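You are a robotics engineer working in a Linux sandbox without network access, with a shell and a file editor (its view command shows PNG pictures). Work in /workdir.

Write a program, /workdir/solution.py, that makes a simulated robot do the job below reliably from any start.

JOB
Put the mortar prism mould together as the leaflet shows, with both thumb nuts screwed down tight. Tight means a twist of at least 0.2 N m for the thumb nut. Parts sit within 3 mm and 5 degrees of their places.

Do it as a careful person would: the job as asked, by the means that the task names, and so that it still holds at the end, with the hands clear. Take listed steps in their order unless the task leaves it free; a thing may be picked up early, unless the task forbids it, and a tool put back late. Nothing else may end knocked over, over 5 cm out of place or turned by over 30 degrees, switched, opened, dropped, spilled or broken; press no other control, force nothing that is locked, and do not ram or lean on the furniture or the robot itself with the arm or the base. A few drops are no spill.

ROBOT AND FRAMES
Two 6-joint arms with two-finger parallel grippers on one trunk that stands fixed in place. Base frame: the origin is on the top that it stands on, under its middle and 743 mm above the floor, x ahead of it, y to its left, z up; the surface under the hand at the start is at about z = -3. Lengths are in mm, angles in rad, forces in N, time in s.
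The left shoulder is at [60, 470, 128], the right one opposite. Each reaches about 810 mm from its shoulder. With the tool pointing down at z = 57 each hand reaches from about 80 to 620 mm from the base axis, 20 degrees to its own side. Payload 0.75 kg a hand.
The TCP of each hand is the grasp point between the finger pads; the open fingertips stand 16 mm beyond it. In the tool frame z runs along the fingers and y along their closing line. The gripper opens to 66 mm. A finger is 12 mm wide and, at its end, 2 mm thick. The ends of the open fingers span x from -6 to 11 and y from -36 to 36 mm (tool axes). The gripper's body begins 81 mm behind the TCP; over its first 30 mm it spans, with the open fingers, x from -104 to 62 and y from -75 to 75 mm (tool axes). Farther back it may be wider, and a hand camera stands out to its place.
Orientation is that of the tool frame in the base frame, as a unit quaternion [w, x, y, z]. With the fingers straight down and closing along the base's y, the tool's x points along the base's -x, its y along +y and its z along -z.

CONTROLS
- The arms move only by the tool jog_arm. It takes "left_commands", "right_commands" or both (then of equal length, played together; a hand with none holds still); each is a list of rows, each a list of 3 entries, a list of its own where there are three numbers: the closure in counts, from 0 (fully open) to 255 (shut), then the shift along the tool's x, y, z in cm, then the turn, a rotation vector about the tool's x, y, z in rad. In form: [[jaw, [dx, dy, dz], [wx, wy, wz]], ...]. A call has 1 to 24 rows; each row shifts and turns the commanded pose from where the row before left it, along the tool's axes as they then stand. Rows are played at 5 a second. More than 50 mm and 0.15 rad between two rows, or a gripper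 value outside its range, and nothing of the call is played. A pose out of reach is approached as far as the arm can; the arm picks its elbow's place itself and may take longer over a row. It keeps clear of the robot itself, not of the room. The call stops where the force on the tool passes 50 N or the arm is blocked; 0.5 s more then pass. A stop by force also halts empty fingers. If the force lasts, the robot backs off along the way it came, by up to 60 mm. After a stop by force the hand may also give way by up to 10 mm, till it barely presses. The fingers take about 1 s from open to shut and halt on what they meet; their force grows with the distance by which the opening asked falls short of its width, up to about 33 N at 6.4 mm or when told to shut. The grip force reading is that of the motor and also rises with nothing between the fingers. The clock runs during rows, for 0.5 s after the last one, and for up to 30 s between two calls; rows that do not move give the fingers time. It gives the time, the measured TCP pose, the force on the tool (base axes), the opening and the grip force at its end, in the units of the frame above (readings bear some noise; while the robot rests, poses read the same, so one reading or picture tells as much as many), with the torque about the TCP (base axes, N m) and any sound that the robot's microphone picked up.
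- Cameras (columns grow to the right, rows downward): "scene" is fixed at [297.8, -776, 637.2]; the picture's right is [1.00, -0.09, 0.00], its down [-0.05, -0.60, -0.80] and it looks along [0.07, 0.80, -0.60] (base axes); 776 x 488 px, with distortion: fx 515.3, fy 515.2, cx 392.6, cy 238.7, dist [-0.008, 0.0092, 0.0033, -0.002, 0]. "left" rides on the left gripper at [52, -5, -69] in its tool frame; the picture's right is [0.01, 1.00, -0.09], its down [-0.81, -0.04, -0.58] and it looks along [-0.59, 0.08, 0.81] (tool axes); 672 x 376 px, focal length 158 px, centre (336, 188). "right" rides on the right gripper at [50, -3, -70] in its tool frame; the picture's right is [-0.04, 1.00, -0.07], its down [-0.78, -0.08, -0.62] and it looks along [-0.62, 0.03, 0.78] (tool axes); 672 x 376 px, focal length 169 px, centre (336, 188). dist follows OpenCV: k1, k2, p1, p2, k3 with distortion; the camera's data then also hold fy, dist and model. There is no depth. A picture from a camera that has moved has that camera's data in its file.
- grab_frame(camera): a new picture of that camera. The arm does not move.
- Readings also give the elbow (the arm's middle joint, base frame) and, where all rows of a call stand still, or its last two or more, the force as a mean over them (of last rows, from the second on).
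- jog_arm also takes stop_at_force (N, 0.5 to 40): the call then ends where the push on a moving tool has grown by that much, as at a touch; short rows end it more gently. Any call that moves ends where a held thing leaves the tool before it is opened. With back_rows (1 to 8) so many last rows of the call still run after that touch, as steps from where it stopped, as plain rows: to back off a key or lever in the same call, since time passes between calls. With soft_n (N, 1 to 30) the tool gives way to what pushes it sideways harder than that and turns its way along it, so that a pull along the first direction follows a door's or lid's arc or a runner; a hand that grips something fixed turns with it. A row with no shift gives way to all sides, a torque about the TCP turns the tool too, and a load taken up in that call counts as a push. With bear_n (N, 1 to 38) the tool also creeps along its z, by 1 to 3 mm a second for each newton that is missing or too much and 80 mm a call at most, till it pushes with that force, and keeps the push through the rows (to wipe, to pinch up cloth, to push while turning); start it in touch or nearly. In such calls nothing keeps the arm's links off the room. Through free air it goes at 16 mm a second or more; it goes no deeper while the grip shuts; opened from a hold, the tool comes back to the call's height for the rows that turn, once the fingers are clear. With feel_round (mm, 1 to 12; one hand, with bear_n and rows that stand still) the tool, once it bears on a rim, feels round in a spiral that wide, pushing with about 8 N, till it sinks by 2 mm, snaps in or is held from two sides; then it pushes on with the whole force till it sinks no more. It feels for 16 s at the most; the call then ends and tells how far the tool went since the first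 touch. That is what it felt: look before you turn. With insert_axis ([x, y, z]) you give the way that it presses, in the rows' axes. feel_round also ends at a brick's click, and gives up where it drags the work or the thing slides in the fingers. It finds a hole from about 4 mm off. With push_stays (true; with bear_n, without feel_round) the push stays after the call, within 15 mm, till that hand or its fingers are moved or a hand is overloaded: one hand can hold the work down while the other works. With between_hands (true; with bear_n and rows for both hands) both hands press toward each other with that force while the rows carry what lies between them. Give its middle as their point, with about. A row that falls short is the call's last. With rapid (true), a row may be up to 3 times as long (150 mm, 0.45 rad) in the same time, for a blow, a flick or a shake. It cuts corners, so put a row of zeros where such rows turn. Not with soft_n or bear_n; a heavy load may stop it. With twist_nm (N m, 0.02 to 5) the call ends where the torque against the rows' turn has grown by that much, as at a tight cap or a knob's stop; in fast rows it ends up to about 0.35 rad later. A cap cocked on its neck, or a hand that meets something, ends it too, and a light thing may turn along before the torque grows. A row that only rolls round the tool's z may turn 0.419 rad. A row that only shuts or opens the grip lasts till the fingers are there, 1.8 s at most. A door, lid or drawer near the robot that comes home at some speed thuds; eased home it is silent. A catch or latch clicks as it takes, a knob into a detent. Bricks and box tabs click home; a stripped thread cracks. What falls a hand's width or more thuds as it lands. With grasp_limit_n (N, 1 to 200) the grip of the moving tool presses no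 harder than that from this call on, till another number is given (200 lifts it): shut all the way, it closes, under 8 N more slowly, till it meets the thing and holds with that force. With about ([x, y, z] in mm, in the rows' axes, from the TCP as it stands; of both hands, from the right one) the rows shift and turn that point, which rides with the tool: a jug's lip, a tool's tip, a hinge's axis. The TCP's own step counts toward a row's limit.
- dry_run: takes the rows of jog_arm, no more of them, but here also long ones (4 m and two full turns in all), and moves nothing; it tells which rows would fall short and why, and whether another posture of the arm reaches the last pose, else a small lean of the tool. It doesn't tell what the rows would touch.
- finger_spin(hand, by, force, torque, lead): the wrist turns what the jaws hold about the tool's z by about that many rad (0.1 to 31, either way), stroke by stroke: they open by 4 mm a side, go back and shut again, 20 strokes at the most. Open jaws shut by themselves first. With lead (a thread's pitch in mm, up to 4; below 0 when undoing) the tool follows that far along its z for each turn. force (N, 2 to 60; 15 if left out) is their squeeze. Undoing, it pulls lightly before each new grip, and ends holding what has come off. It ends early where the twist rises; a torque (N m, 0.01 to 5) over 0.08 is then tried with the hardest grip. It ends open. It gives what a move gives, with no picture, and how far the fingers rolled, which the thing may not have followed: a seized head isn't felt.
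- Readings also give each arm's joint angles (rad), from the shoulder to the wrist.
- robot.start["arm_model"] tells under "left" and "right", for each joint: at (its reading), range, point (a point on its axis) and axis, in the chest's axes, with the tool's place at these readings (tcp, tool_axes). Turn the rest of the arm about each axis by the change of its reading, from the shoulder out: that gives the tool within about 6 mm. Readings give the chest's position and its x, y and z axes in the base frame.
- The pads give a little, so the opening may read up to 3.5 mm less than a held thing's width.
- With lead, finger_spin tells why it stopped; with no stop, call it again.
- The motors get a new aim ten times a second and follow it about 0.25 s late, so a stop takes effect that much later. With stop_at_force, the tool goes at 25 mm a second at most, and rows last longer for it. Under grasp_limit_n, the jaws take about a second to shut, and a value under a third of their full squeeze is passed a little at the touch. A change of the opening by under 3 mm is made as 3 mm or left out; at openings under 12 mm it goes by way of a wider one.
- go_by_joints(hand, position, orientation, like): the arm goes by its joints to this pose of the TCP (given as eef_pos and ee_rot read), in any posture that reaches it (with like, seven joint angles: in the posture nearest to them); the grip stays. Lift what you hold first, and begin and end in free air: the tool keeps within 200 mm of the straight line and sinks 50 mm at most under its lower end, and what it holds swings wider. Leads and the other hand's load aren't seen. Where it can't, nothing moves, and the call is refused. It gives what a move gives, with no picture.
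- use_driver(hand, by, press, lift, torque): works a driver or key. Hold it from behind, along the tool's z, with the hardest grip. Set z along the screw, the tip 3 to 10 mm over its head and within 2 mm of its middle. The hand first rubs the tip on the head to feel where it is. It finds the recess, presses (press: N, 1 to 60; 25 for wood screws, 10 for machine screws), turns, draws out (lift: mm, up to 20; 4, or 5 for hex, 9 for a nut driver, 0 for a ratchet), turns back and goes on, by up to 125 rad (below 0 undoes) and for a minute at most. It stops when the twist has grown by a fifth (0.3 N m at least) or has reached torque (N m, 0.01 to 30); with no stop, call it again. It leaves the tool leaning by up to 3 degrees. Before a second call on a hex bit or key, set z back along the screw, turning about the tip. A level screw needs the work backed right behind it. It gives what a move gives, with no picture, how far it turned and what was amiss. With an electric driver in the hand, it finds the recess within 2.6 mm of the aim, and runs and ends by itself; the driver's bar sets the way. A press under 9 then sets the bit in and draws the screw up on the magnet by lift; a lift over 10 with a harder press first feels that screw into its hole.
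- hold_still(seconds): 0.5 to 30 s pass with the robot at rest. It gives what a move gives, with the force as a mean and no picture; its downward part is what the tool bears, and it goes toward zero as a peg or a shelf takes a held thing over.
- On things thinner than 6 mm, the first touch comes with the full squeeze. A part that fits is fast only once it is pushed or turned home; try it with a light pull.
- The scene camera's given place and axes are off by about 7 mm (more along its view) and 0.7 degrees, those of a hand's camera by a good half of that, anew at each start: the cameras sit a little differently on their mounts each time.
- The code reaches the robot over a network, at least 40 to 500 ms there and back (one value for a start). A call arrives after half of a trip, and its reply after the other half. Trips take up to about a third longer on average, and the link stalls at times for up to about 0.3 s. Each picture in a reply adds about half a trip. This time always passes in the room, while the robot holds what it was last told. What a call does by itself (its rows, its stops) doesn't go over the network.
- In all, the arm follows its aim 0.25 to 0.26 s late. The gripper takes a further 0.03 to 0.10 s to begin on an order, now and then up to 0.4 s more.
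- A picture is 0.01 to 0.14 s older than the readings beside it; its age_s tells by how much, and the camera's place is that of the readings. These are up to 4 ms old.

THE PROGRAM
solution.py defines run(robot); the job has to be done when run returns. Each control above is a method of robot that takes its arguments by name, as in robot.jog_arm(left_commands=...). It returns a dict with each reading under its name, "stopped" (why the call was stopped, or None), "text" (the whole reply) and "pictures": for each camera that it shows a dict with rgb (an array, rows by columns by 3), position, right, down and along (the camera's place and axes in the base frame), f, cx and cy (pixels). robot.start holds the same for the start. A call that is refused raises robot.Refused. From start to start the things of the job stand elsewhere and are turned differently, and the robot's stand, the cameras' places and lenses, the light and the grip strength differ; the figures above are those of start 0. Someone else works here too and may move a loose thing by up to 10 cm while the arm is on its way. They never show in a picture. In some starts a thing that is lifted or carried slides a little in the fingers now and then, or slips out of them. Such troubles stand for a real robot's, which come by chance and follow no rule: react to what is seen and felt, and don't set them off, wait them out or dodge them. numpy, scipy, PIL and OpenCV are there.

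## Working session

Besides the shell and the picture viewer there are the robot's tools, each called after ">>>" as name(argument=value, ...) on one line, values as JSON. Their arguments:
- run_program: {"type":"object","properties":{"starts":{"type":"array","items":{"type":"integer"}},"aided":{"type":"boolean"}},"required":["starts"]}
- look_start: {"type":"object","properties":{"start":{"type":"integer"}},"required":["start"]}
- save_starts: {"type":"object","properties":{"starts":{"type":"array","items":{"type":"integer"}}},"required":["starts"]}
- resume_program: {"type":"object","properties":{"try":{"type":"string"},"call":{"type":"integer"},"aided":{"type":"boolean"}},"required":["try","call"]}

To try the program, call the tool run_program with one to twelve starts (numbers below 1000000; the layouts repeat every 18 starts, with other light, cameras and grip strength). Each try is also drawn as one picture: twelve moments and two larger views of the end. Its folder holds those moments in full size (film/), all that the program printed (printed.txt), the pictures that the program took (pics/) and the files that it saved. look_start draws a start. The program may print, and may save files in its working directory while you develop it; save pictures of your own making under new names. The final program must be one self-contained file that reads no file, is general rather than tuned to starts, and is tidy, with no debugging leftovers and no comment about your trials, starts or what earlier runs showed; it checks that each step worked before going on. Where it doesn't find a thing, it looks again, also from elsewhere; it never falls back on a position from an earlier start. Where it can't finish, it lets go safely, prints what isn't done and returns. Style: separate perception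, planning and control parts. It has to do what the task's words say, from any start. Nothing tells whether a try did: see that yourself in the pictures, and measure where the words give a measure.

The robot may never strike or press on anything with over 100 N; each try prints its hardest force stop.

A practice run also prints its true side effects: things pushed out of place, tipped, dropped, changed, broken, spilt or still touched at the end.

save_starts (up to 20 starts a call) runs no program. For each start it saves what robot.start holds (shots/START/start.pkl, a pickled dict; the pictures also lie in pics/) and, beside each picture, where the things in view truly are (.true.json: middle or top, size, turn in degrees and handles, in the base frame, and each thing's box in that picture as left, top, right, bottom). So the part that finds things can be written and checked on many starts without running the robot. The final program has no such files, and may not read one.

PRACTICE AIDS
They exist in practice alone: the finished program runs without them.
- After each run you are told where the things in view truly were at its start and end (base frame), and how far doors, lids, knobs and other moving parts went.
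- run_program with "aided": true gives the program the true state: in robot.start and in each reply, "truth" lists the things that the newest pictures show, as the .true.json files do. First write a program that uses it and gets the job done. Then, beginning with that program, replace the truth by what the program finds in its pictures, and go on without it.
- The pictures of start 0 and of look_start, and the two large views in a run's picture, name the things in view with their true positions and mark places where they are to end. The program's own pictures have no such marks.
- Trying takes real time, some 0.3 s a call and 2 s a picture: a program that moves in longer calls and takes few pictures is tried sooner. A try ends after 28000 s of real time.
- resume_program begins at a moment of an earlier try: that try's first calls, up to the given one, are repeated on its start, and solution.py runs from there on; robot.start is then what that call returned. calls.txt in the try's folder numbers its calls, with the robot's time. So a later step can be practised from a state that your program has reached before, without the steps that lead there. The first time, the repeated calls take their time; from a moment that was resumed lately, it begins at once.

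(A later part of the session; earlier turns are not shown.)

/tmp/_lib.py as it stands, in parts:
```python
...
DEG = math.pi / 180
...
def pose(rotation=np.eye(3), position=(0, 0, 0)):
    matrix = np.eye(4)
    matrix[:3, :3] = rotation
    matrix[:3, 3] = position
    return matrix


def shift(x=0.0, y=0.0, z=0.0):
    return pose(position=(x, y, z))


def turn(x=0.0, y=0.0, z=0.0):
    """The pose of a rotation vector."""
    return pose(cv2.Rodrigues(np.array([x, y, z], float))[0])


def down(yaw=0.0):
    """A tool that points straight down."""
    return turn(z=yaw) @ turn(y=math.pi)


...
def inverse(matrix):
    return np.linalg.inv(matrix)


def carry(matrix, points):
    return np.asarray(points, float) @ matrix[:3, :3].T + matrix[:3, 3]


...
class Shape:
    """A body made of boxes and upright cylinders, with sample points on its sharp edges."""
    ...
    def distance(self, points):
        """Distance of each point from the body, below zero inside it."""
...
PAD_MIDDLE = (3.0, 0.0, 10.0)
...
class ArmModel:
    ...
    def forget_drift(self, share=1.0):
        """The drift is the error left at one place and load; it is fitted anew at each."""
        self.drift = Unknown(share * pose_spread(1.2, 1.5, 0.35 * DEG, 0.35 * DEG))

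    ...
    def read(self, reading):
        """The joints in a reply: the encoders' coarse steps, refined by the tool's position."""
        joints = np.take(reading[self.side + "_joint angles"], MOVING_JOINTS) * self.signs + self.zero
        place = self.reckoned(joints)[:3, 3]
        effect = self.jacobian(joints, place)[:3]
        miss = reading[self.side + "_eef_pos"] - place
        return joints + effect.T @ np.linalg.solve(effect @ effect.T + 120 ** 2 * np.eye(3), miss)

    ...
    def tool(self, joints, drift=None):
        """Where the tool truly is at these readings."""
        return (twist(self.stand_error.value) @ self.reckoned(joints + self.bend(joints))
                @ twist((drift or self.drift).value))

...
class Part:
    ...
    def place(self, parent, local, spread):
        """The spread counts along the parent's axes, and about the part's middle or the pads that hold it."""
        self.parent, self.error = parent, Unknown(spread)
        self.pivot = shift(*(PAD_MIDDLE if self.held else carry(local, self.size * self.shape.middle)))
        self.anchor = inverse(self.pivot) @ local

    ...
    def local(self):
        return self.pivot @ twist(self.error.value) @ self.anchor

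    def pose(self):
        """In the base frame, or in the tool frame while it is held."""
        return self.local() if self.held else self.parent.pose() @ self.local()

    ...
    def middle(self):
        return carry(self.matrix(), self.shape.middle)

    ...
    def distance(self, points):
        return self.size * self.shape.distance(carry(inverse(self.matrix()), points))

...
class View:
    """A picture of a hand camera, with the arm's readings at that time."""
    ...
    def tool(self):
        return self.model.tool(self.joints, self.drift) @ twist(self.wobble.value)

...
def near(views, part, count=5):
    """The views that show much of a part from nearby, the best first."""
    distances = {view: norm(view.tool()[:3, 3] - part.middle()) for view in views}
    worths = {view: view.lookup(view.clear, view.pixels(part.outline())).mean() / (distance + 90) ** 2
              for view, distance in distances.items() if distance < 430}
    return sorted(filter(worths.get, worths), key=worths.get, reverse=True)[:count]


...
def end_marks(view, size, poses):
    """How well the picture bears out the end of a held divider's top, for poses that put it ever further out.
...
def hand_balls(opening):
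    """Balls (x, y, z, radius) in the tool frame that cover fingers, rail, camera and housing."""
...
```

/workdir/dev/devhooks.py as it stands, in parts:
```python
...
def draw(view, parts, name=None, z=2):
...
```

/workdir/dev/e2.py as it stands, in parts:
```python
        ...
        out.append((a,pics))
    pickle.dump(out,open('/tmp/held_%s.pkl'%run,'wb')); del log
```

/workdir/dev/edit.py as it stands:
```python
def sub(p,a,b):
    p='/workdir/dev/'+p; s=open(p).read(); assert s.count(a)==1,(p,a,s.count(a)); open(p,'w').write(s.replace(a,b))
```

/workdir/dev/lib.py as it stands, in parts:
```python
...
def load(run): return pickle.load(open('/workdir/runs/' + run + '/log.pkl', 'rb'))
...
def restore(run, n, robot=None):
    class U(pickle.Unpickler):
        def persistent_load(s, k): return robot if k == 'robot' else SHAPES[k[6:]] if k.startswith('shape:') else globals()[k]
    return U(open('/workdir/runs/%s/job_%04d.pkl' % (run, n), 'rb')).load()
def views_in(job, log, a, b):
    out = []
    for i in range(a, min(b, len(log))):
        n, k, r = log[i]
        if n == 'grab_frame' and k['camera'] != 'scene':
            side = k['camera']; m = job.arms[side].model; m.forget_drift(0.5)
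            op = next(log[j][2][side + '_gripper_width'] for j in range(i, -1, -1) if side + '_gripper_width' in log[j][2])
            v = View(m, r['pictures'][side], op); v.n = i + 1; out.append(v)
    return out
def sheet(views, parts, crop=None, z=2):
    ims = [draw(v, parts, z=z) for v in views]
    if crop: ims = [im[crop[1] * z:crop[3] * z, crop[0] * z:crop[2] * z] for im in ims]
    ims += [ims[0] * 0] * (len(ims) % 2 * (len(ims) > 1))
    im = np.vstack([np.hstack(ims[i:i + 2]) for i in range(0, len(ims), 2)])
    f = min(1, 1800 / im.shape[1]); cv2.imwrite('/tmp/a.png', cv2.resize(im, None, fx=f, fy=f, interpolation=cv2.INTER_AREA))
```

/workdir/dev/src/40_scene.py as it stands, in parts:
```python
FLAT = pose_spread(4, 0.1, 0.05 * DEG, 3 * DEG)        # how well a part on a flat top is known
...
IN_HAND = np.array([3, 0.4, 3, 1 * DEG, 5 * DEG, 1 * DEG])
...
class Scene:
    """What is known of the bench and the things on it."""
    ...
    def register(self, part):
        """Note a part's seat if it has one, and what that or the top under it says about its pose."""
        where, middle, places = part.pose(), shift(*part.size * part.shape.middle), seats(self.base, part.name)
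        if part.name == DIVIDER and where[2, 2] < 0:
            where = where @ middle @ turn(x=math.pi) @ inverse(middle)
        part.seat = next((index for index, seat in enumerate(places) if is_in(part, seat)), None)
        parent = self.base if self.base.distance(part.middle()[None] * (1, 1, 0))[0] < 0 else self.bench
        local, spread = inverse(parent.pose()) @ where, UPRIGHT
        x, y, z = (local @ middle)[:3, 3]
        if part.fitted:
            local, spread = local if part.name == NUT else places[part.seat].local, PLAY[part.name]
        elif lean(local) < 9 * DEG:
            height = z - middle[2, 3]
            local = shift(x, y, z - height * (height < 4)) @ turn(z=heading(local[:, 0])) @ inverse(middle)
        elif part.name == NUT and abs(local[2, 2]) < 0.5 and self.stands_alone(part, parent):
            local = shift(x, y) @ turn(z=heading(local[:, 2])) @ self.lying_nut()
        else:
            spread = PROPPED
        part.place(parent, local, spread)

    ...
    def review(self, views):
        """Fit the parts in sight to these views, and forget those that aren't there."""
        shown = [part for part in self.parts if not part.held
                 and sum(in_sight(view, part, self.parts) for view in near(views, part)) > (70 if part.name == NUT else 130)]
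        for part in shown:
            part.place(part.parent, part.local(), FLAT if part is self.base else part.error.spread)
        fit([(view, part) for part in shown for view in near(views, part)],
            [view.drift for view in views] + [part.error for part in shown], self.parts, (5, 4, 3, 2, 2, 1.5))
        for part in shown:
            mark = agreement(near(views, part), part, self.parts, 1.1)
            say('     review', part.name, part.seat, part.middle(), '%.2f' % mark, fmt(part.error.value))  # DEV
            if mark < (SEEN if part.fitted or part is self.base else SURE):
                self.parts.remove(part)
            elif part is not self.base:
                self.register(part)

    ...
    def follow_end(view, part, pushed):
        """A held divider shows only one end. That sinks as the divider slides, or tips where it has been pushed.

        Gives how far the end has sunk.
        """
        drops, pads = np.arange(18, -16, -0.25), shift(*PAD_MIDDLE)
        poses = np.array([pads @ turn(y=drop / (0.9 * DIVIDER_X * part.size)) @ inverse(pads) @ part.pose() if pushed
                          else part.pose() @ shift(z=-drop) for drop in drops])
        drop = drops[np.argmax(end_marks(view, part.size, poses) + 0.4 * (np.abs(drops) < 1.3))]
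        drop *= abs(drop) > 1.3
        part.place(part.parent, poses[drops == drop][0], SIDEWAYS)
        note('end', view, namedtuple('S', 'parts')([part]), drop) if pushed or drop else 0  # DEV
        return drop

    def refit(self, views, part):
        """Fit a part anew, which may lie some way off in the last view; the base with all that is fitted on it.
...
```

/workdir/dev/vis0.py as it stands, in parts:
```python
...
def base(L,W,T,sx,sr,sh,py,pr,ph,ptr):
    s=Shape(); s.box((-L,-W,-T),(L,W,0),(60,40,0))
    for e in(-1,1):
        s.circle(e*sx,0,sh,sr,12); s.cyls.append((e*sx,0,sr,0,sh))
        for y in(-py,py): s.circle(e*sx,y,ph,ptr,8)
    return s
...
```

```bash
cd /workdir/dev; cat > /tmp/ed.py <<'EOF'
from edit import sub
sub('src/40_scene.py','''        parent = self.base if self.base.distance(part.middle()[None] * (1, 1, 0))[0] < 0 else self.bench
''','''        under = np.r_[part.middle()[:2], self.base.middle()[2] - 5]
        parent = self.base if self.base.distance(under[None])[0] < 0 else self.bench
''')
sub('src/40_scene.py','np.arange(18, -16, -0.25), shift(*PAD_MIDDLE)','np.arange(26, -16, -0.25), shift(*PAD_MIDDLE)')
sub('src/40_scene.py','+ 0.4 * (np.abs(drops) < 1.3))]','+ 0.4 * (np.abs(drops) < 1.3) - 9 * (drops > 18))]')
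EOF
PYTHONPATH=. python3 /tmp/ed.py
cat > e4.py <<'EOF'
exec(open('lib.py').read())
note=lambda *a:0
rows=[]
for run in sys.argv[1:]:
    for a,pics in pickle.load(open('/tmp/held_%s.pkl'%run,'rb')):
        job=restore(run,a); m=job.arm.model; m.forget_drift(); part=job.arm.load; nominal=inverse(job.move.grasp); part.place(m,nominal,IN_HAND); s=''
        for n,pic,q,t in pics[:3]:
            v=View(m,pic,q[m.side+'_gripper_width']); part.place(m,part.pose(),IN_HAND)
            drops=np.arange(26,-16,-.25); marks=end_marks(v,part.size,np.array([part.pose()@shift(z=-d) for d in drops]))
            d=Scene.follow_end(v,part,False); ag=job.scene.refit([v],part)
            c=carry(inverse(m.tool(m.read(q))@nominal),t['centre'])
            s+=' | %3.0f d%5.1f m%4.1f/%4.1f a%.2f'%(20*part.size-c[2],d,marks[drops<=18].max(),marks[abs(drops)<1.3].max(),ag)
            if d:
                im=draw(v,[part],z=3)[220*3:376*3,290*3:390*3]; im=cv2.resize(im,None,fx=.6,fy=.6,interpolation=cv2.INTER_AREA); cv2.putText(im,'%s %d %.1f'%(run[-2:],n,d),(2,14),0,.5,(0,255,255),1); rows.append(im)
        print(run[-2:],m.side[0],'%4d'%a,s)
rows+=[rows[0]*0]*(-len(rows)%10)
cv2.imwrite('/tmp/a.png',np.vstack([np.hstack(rows[i:i+10]) for i in range(0,len(rows),10)]))
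EOF
python3 e4.py 023_start30 023_start31 023_start42 023_start43 023_start46 024_start36 024_start37 024_start38 024_start40 024_start41 024_start57
```

```text
30 r  777  | -13 d-11.8 m 0.8/ 0.0 a0.60 | -13 d  4.5 m 1.2/-0.7 a0.49 | -13 d  0.0 m 1.0/ 1.0 a0.47
30 l  859  |  -6 d -0.0 m 1.3/ 1.1 a0.65 |  -1 d  4.5 m 2.0/-0.8 a0.74 |  -1 d -0.0 m 1.8/ 1.8 a0.71
30 r  906  | -12 d -0.0 m 1.5/ 1.3 a0.41 | -11 d -2.8 m 1.9/ 1.2 a0.49 | -11 d  0.0 m 2.0/ 2.0 a0.51
30 r 1044  |  -8 d -2.2 m 1.4/ 0.8 a0.64 |  -8 d -0.0 m 1.8/ 1.8 a0.72 |  -8 d  0.0 m 1.6/ 1.6 a0.73
30 l 1106  |  -6 d -0.0 m 1.5/ 1.5 a0.68 |  -0 d  5.5 m 1.6/-0.9 a0.65 |   0 d  0.0 m 1.2/ 1.2 a0.63
30 r 1154  |   4 d  7.5 m 1.5/ 0.7 a0.61 |  11 d  6.8 m 1.7/-0.9 a0.62 |  11 d -0.0 m 1.4/ 1.4 a0.58
30 l 1212  |  -4 d  0.0 m 1.8/ 1.8 a0.72 |  -4 d  0.0 m 1.3/ 1.3 a0.65 |  -3 d  0.0 m 1.2/ 1.2 a0.67
30 r 1259  |  -9 d -3.5 m 2.0/ 0.3 a0.44 |   4 d 14.2 m 2.0/-1.1 a0.48 |   5 d  0.0 m 1.9/ 1.9 a0.50
30 r 1341  |  -8 d -3.5 m 1.2/ 0.4 a0.69 |  -7 d  0.0 m 1.8/ 1.8 a0.48 |  -7 d  0.0 m 1.9/ 1.9 a0.52
31 r  702  |   1 d  4.0 m 1.4/-0.8 a0.58 |   0 d -0.0 m 1.8/ 1.8 a0.51 |   0 d -0.0 m 1.5/ 1.5 a0.55
31 l  760  |  -2 d -0.0 m 1.8/ 1.8 a0.70 |  -5 d -0.0 m 1.4/ 1.4 a0.67 |  -4 d -0.0 m 1.5/ 1.5 a0.65
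31 l  817  |  -3 d -0.0 m 1.5/ 1.5 a0.60 |  -3 d -0.0 m 1.8/ 1.8 a0.51 |  -4 d -0.0 m 1.7/ 1.6 a0.44
31 r  866  |  -9 d -0.0 m 1.5/ 1.5 a0.43 |  -9 d -0.0 m 1.0/ 0.9 a0.45 |  -9 d -0.0 m 1.0/ 1.0 a0.49
31 l  983  |  -2 d -0.0 m 1.5/ 1.5 a0.62 |  -2 d -0.0 m 1.6/ 1.6 a0.54 |  -3 d -0.0 m 1.7/ 1.7 a0.68
31 r 1030  |  -3 d -0.0 m 1.5/ 1.5 a0.59 |  -4 d  0.0 m 1.3/ 1.3 a0.58 |  -4 d -0.0 m 1.4/ 1.4 a0.49
42 l  733  |  -1 d  0.0 m 1.5/ 1.5 a0.72 |  -3 d  0.0 m 1.3/ 1.3 a0.63 |  -3 d  0.0 m 1.2/ 1.2 a0.62
42 l  813  |  -3 d -0.0 m 1.4/ 1.4 a0.66 |  -3 d -0.0 m 0.9/ 0.9 a0.61 |  -3 d -0.0 m 0.9/ 0.8 a0.65
42 l  869  |  -3 d -0.0 m 1.5/ 1.5 a0.61 |  -0 d  2.8 m 0.9/-0.2 a0.63 |  -0 d -0.0 m 1.0/ 1.0 a0.60
42 l  943  |  -3 d -0.0 m 2.2/ 2.2 a0.69 |  -1 d -0.0 m 1.7/ 1.7 a0.58 |  -1 d -0.0 m 1.7/ 1.7 a0.51
43 l  657  |  -0 d  0.0 m 1.4/ 1.2 a0.57 |  -1 d  0.0 m 1.4/ 1.4 a0.50 |  -2 d  0.0 m 1.2/ 1.2 a0.47
43 l  716  |  -1 d -0.0 m 1.4/ 1.4 a0.57 |  -3 d -0.0 m 1.7/ 1.7 a0.46 |  -2 d -0.0 m 1.7/ 1.7 a0.47
43 l  774  |  -1 d  0.0 m 1.4/ 1.4 a0.57 |  -1 d  0.0 m 1.0/ 1.0 a0.49 |  -1 d  0.0 m 1.1/ 1.1 a0.49
43 l  834  |  -2 d  0.0 m 1.4/ 1.4 a0.74 |  -2 d -0.0 m 1.6/ 1.6 a0.60 |  -2 d -0.0 m 1.6/ 1.6 a0.55
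46 l  671  |  -1 d -4.8 m 1.1/-0.1 a0.79 |  -3 d  0.0 m 1.2/ 1.2 a0.55 |  -3 d  0.0 m 1.6/ 1.6 a0.56
46 l  725  |  -3 d -5.2 m 1.4/ 0.1 a0.79 |  -4 d-10.2 m 1.2/ 0.5 a0.32 |  -4 d  9.8 m 1.6/-0.8 a0.59
46 l  779  |  -2 d -4.2 m 1.5/ 0.1 a0.73 |  -5 d  0.0 m 1.5/ 1.5 a0.59 |  -4 d  0.0 m 1.4/ 1.4 a0.64
46 l  846  |  -1 d -0.0 m 1.9/ 1.6 a0.64 |  -2 d -0.0 m 2.0/ 1.6 a0.55 |  -2 d -0.0 m 1.9/ 1.6 a0.52
36 l  728  |  -5 d -3.0 m 1.5/ 0.4 a0.79 |  -7 d  0.0 m 1.6/ 1.6 a0.59 |  -6 d  0.0 m 1.7/ 1.7 a0.57
36 l  778  |  -4 d -0.0 m 1.5/ 1.4 a0.71 |  -5 d -0.0 m 1.7/ 1.4 a0.60 |  -5 d -0.0 m 1.6/ 1.3 a0.59
36 l  835  |  -5 d -0.0 m 1.8/ 1.8 a0.68 |  -6 d -0.0 m 1.6/ 1.6 a0.61 |  -7 d -0.0 m 1.6/ 1.6 a0.60
36 l  919  |  -4 d -0.0 m 1.7/ 1.7 a0.62 |  -5 d -0.0 m 1.5/ 1.5 a0.55 |  -5 d -0.0 m 1.3/ 1.3 a0.47
37 r  810  | -10 d -7.2 m 1.6/ 0.3 a0.57 | -11 d-12.0 m 0.9/ 0.3 a0.31 | -11 d  0.0 m 1.0/ 0.9 a0.30
37 r  893  | -11 d -3.8 m 0.5/-0.1 a0.36 | -12 d -4.8 m 1.6/ 0.2 a0.57
37 r  988  |  -4 d -2.8 m 1.6/ 0.9 a0.53 |  -5 d-14.0 m 1.1/ 0.6 a0.36 |  -4 d 17.2 m 1.9/-0.4 a0.43
37 r 1063  |  -4 d -5.2 m 0.9/ 0.1 a0.49 |  -5 d  0.0 m 0.9/ 0.9 a0.64 |  -5 d  0.0 m 1.3/ 1.3 a0.64
37 l 1122  |  -1 d -0.0 m 1.7/ 1.4 a0.63 |  -2 d -2.0 m 1.4/ 0.9 a0.64 |  -2 d  0.0 m 1.4/ 1.4 a0.61
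37 l 1192  |  -3 d -0.0 m 1.6/ 1.3 a0.54 |  -2 d -2.2 m 1.3/ 0.7 a0.62 |  -2 d  0.0 m 1.5/ 1.5 a0.59
37 r 1239  |  -8 d -2.5 m 1.8/ 1.2 a0.60 | -10 d -0.0 m 0.6/ 0.6 a0.47 | -10 d -0.0 m 1.7/ 1.7 a0.50
37 l 1365  |   0 d -0.0 m 1.8/ 1.8 a0.72 |   1 d  0.0 m 1.3/ 1.3 a0.62 |   1 d  0.0 m 1.4/ 1.4 a0.56
37 r 1411  | -10 d -5.2 m 1.8/ 0.2 a0.56 | -10 d  0.0 m 1.7/ 1.7 a0.62 | -11 d -0.0 m 1.7/ 1.7 a0.61
38 l  686  |  -5 d -5.2 m 1.4/ 0.1 a0.83 |  -6 d -0.0 m 1.9/ 1.7 a0.54 |  -6 d  0.0 m 1.8/ 1.8 a0.59
38 l  742  |  -4 d -0.0 m 1.1/ 1.0 a0.61 |  -4 d -0.0 m 0.8/ 0.6 a0.53 |  -5 d -0.0 m 1.0/ 1.0 a0.52
38 l  797  |  -4 d -2.8 m 1.8/ 0.1 a0.81 |  -4 d  0.0 m 1.4/ 1.4 a0.70 |  -4 d -0.0 m 1.6/ 1.6 a0.72
38 l  851  |  -3 d -0.0 m 1.5/ 1.3 a0.63 |  -1 d  2.0 m 1.9/ 1.4 a0.74 |  -1 d  0.0 m 1.9/ 1.9 a0.71
40 l  712  |  -7 d -3.2 m 1.5/-0.1 a0.74 |  -6 d -0.0 m 1.8/ 1.8 a0.65 |  -6 d -0.0 m 1.8/ 1.8 a0.62
40 l  794  |  -7 d -2.8 m 1.7/ 0.1 a0.75 |  -6 d  0.0 m 2.2/ 2.2 a0.59 |  -6 d  0.0 m 2.1/ 2.1 a0.57
40 l  848  |  -4 d -0.0 m 1.4/ 1.4 a0.68 |  -3 d -0.0 m 1.8/ 1.8 a0.64 |  -3 d -0.0 m 1.8/ 1.8 a0.62
40 l  905  |  -4 d -0.0 m 1.7/ 1.7 a0.67 |  -2 d -0.0 m 1.1/ 0.9 a0.52 |  -3 d -0.0 m 1.0/ 0.9 a0.49
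41 l  616  |  -7 d -2.0 m 1.2/ 0.7 a0.69 |  -8 d  0.0 m 1.3/ 1.0 a0.68 |  -8 d  0.0 m 1.3/ 1.3 a0.63
41 l  696  |  -5 d -0.0 m 1.4/ 1.4 a0.61 |  -6 d -0.0 m 1.1/ 1.1 a0.43 |  -6 d -0.0 m 1.1/ 1.1 a0.57
41 l  756  |  -4 d  0.0 m 1.8/ 1.8 a0.71 |  -4 d  0.0 m 1.9/ 1.9 a0.55 |  -4 d  0.0 m 1.8/ 1.8 a0.61
41 l  822  |  -4 d -0.0 m 1.8/ 1.8 a0.60 |  -3 d  2.2 m 1.5/ 0.9 a0.64 |  -3 d -0.0 m 1.4/ 1.4 a0.70
57 l  922  |  -2 d  0.0 m 2.0/ 2.0 a0.60 |  -0 d  0.0 m 1.8/ 1.8 a0.54 |  -1 d  0.0 m 1.8/ 1.8 a0.53
57 l  980  |  -5 d -2.0 m 2.0/ 1.3 a0.65 |  -1 d -0.0 m 1.6/ 1.6 a0.63 |  -2 d -0.0 m 1.5/ 1.5 a0.61
57 l 1037  |  -3 d -0.0 m 1.8/ 1.7 a0.55 |   1 d -0.0 m 1.5/ 1.4 a0.41 |  -0 d -0.0 m 1.4/ 1.3 a0.41
57 l 1097  |  -5 d -0.0 m 2.0/ 2.0 a0.56 |   1 d -0.0 m 2.0/ 2.0 a0.43 |   0 d -0.0 m 2.0/ 2.0 a0.56
```

View /tmp/a.png

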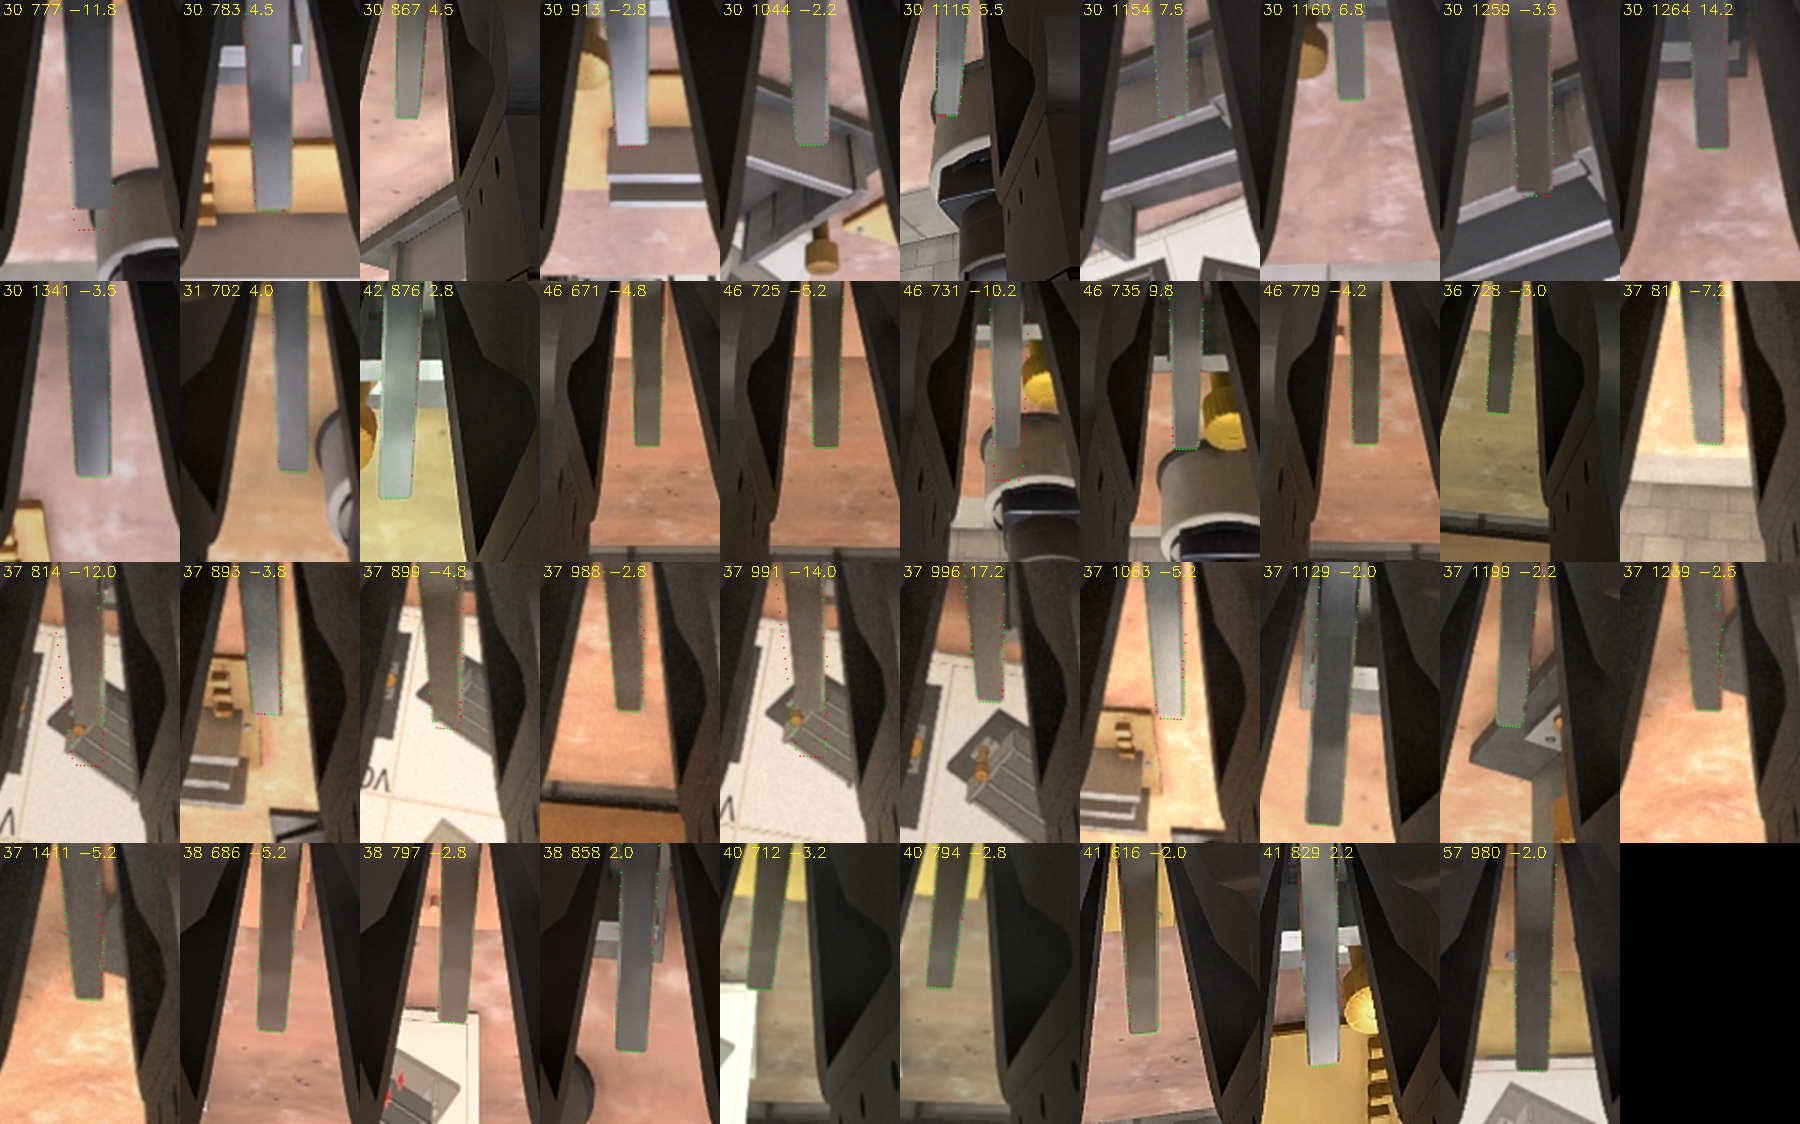

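```bash
cd /workdir/dev; cat > /tmp/ed.py <<'EOF'
from edit import sub
sub('src/40_scene.py','''        drop = drops[np.argmax(end_marks(view, part.size, poses) + 0.4 * (np.abs(drops) < 1.3) - 9 * (drops > 18))]
''','''        likely = 0.4 * (np.abs(drops) < 1.3) + 0.05 * drops.clip(None, 0) - 9 * (drops > 18)
        drop = drops[np.argmax(end_marks(view, part.size, poses) + likely)]
''')
sub('src/40_scene.py','''        for part in shown:
            part.place(part.parent, part.local(), FLAT if part is self.base else part.error.spread)
''','''        if self.base in shown:
            self.base.place(self.bench, self.base.local(), FLAT)
            self.refit(near(views, self.base)[::-1], self.base)
        for part in shown:
            part.place(part.parent, part.local(), part.error.spread)
''')
EOF
PYTHONPATH=. python3 /tmp/ed.py
cat > t9.py <<'EOF'
exec(open('lib.py').read())
run,n,a,b=sys.argv[1],*map(int,sys.argv[2:5])
st,log=load(run); job=restore(run,n); views=views_in(job,log,a,b); print([v.n for v in views])
job.scene.review(views)
EOF
python3 t9.py 024_start57 398 400 415;  python3 e4.py 023_start30 023_start46 024_start37 | grep -E "777|725|810|988"
```

```text
[409, 411, 413, 415]
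     review base None [372.81   0.62   9.85] 0.84 [-0.3 -0.1 0.0 | 0.03 -0.02 0.03]
     review end plate 0 [468.61 -18.24  31.24] 0.84 [-0.0 -0.2 0.0 | -0.01 -0.11 -0.07]
     review end plate 1 [276.53  18.69  31.25] 0.73 [-0.1 -0.2 0.0 | 0.05 0.02 -0.16]
     review divider None [322.91 247.22  26.8 ] 0.46 [-0.8 -3.7 0.1 | 0.01 -0.14 -0.08]
     review divider None [323.02 296.34  27.16] 0.46 [1.8 -3.3 0.1 | 0.04 0.00 -0.21]
     review thumb nut None [511.9  274.72   8.85] 0.11 [2.1 -0.8 0.1 | -0.00 -0.01 4.39]
     review divider None [324.94 197.9   26.44] 0.47 [-1.1 -3.8 -0.3 | 0.00 -0.04 0.04]
30 r  777  | -13 d  0.0 m 0.8/ 0.0 a0.35 | -13 d -7.2 m 1.2/-0.0 a0.50 | -13 d  0.0 m 1.0/ 1.0 a0.47
46 l  725  |  -3 d -5.2 m 1.4/ 0.1 a0.79 |  -4 d  0.0 m 1.2/ 0.5 a0.54 |  -4 d -0.0 m 1.6/ 1.6 a0.61
37 r  810  | -10 d -7.2 m 1.6/ 0.3 a0.57 | -11 d -0.0 m 0.9/ 0.3 a0.58 | -11 d -0.0 m 1.0/ 0.8 a0.62
37 r  988  |  -4 d -2.8 m 1.6/ 0.9 a0.53 |  -5 d  0.0 m 1.1/ 0.6 a0.53 |  -4 d  3.2 m 1.8/-0.1 a0.45
```

```bash
cd /workdir/dev; cat > t10.py <<'EOF'
exec(open('lib.py').read())
F=((14, -3, 10, 2), (7, -5, 11, 5), (0, -6, 13, 8), (-10, -9, 15, 12),(-22, -13, 17, 18), (-35, -18, 20, 23), (-50, -24, 32, 23), (-65, -26, 45, 23))
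def hs(op):
    s=Shape()
    for (top,*_),(b,back,front,th) in zip(F,F[1:]):
        s.boxes+=[((back,op/2,b),(front,op/2+th,top)),((back,-op/2-th,b),(front,-op/2,top))]
    return s
from scipy.spatial.distance import cdist
A0=hs(46); B=hand_balls(26); big=B[:,3]>10
for fa,fb in ((0,0),(0,1)):
  for off in (0,10,20):
    print('flips',fa,fb,'off',off)
    for ta in (-40,-20,0,20,40):
        row=[]
        for tb in (-40,-20,0,20,40):
            best=(-99,)
            for sg in (-1,1):
                A=shift(sg*off,0,20)@turn(x=-math.pi/2)@down(fa*math.pi)@turn(y=ta*DEG)@shift(-3,0,-11)
                Bt=shift(0,0,31)@down(fb*math.pi)@turn(y=tb*DEG)@shift(-3)
                p=carry(inverse(A)@Bt,B[:,:3])
                best=max(best,((A0.distance(p)-B[:,3]).min(),(cdist(p,B[big,:3])-B[:,3:]-B[big,3]).min()))
            row.append('%4.0f/%3.0f'%best)
        print('  A%4d'%ta,*row)
EOF
python3 t10.py; grep -A3 "TROUBLE 63" ../runs/022_start9/out.txt | cut -c1-150;  grep -A3 "TROUBLE 134" ../runs/023_start42/out.txt | cut -c1-150
```

```text
flips 0 0 off 0
  A -40  -10/-27   -7/  1   -5/ 23   -4/ 44   -3/ 59
  A -20   -7/ -3   -8/  3   -5/ 18   -5/ 29   -6/ 44
  A   0   -6/ 20   -5/ 18   -5/ 18   -5/ 18   -6/ 20
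  A  20   -6/ 43   -5/ 29   -5/ 18   -9/  3   -9/ -3
  A  40   -3/ 52   -4/ 46   -5/ 23   -9/  1  -10/-27
flips 0 0 off 10
  A -40  -12/-28  -10/ -3   -4/ 29   -1/ 50    3/ 66
  A -20   -7/  2   -7/  3   -5/ 20   -4/ 35   -2/ 52
  A   0   -6/ 26   -5/ 19   -5/ 19   -5/ 19   -6/ 26
  A  20   -1/ 45   -4/ 35   -5/ 20   -7/  3   -6/  2
  A  40    2/ 55   -2/ 52   -5/ 29   -8/  4  -10/-28
flips 0 0 off 20
  A -40  -11/-25   -4/  9    1/ 36    7/ 56    9/ 74
  A -20   -7/  5   -7/  5   -4/ 23    2/ 41    6/ 59
  A   0    1/ 28   -4/ 22   -5/ 19   -5/ 22   -1/ 32
  A  20    7/ 48    3/ 41   -4/ 23   -7/  5   -7/  5
  A  40    9/ 59    6/ 55   -1/ 36   -6/  9   -9/-25
flips 0 1 off 0
  A -40   -3/ 57   -5/ 46   -5/ 23   -9/  1  -10/-27
  A -20   -6/ 44   -7/ 29   -5/ 18   -9/  3   -9/ -3
  A   0   -7/ 20   -7/ 18   -5/ 18   -5/ 18   -6/ 20
  A  20   -7/ -3   -8/  3   -5/ 18   -5/ 29   -6/ 43
  A  40  -10/-27   -7/  1   -5/ 23   -4/ 44   -3/ 52
flips 0 1 off 10
  A -40    3/ 65   -1/ 53   -5/ 29   -8/  4  -11/-22
  A -20   -2/ 52   -6/ 35   -5/ 20   -7/  3   -6/  2
  A   0   -6/ 26   -5/ 19   -5/ 19   -5/ 19   -6/ 26
  A  20   -7/  2   -7/  3   -5/ 20   -4/ 35   -1/ 45
  A  40   -8/-28  -10/ -3   -4/ 29   -2/ 50    2/ 55
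flips 0 1 off 20
  A -40   10/ 73    7/ 60    0/ 36   -6/  9  -10/-15
  A -20    7/ 58    2/ 41   -5/ 23   -7/  5   -7/  5
  A   0   -1/ 32   -5/ 22   -5/ 19   -4/ 22    1/ 28
  A  20   -7/  5   -7/  5   -4/ 23    3/ 41    6/ 48
  A  40   -8/-25   -4/  9    1/ 36    6/ 56    8/ 60
TROUBLE 63 the right arm was stopped in row 6 (right hand): the held thing left the tool; the commanded pose is now the measured one
   truth differs 101 end plate [266.0, -403.0, 16.0] -86.0 0
       nudge [0.0 0.0 0.0 | 0.00 0.00 0.00] rise 5.0 stir 0.0 z 104.5 press -11.7 [0.  0.1 0.1] [  1. -11. -11.  -5.  -1.   8.]
       nudge [0.9 1.6 0.0 | 0.45 -0.30 0.10] rise 5.0 stir 0.0 z 111.0 press -12.5 [0.  0.6 0.6] [-0. -9. -9. -1. -4.  4.]
--
TROUBLE 637 no hand can bring a thumb nut to its place
   truth differs 12 mould divider [225.0, 269.0, 26.0] 2.0 17
   truth differs 21 thumb nut [127.0, -91.0, 8.0] -104.0 86
       swung right [-0.3  -0.19  1.83  0.    1.51 -0.3 ] [292.6 -530.1 200.8 | -3.16 -179.07 -7.03]
TROUBLE 134 the right arm was stopped in row 5 (right hand): the held thing left the tool; the commanded pose is now the measured one
   truth differs 482 end plate [346.0, -521.0, 14.0] -106.0 0
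   truth differs 45 mould divider [326.0, 145.0, 22.0] 2.0 0
       nudge [0.0 0.0 0.0 | 0.00 0.00 0.00] rise 5.0 stir 0.0 z 74.5 press -9.4 [0. 0. 0.] [ -1. -12. -10.  -2.   6.   5.]
```

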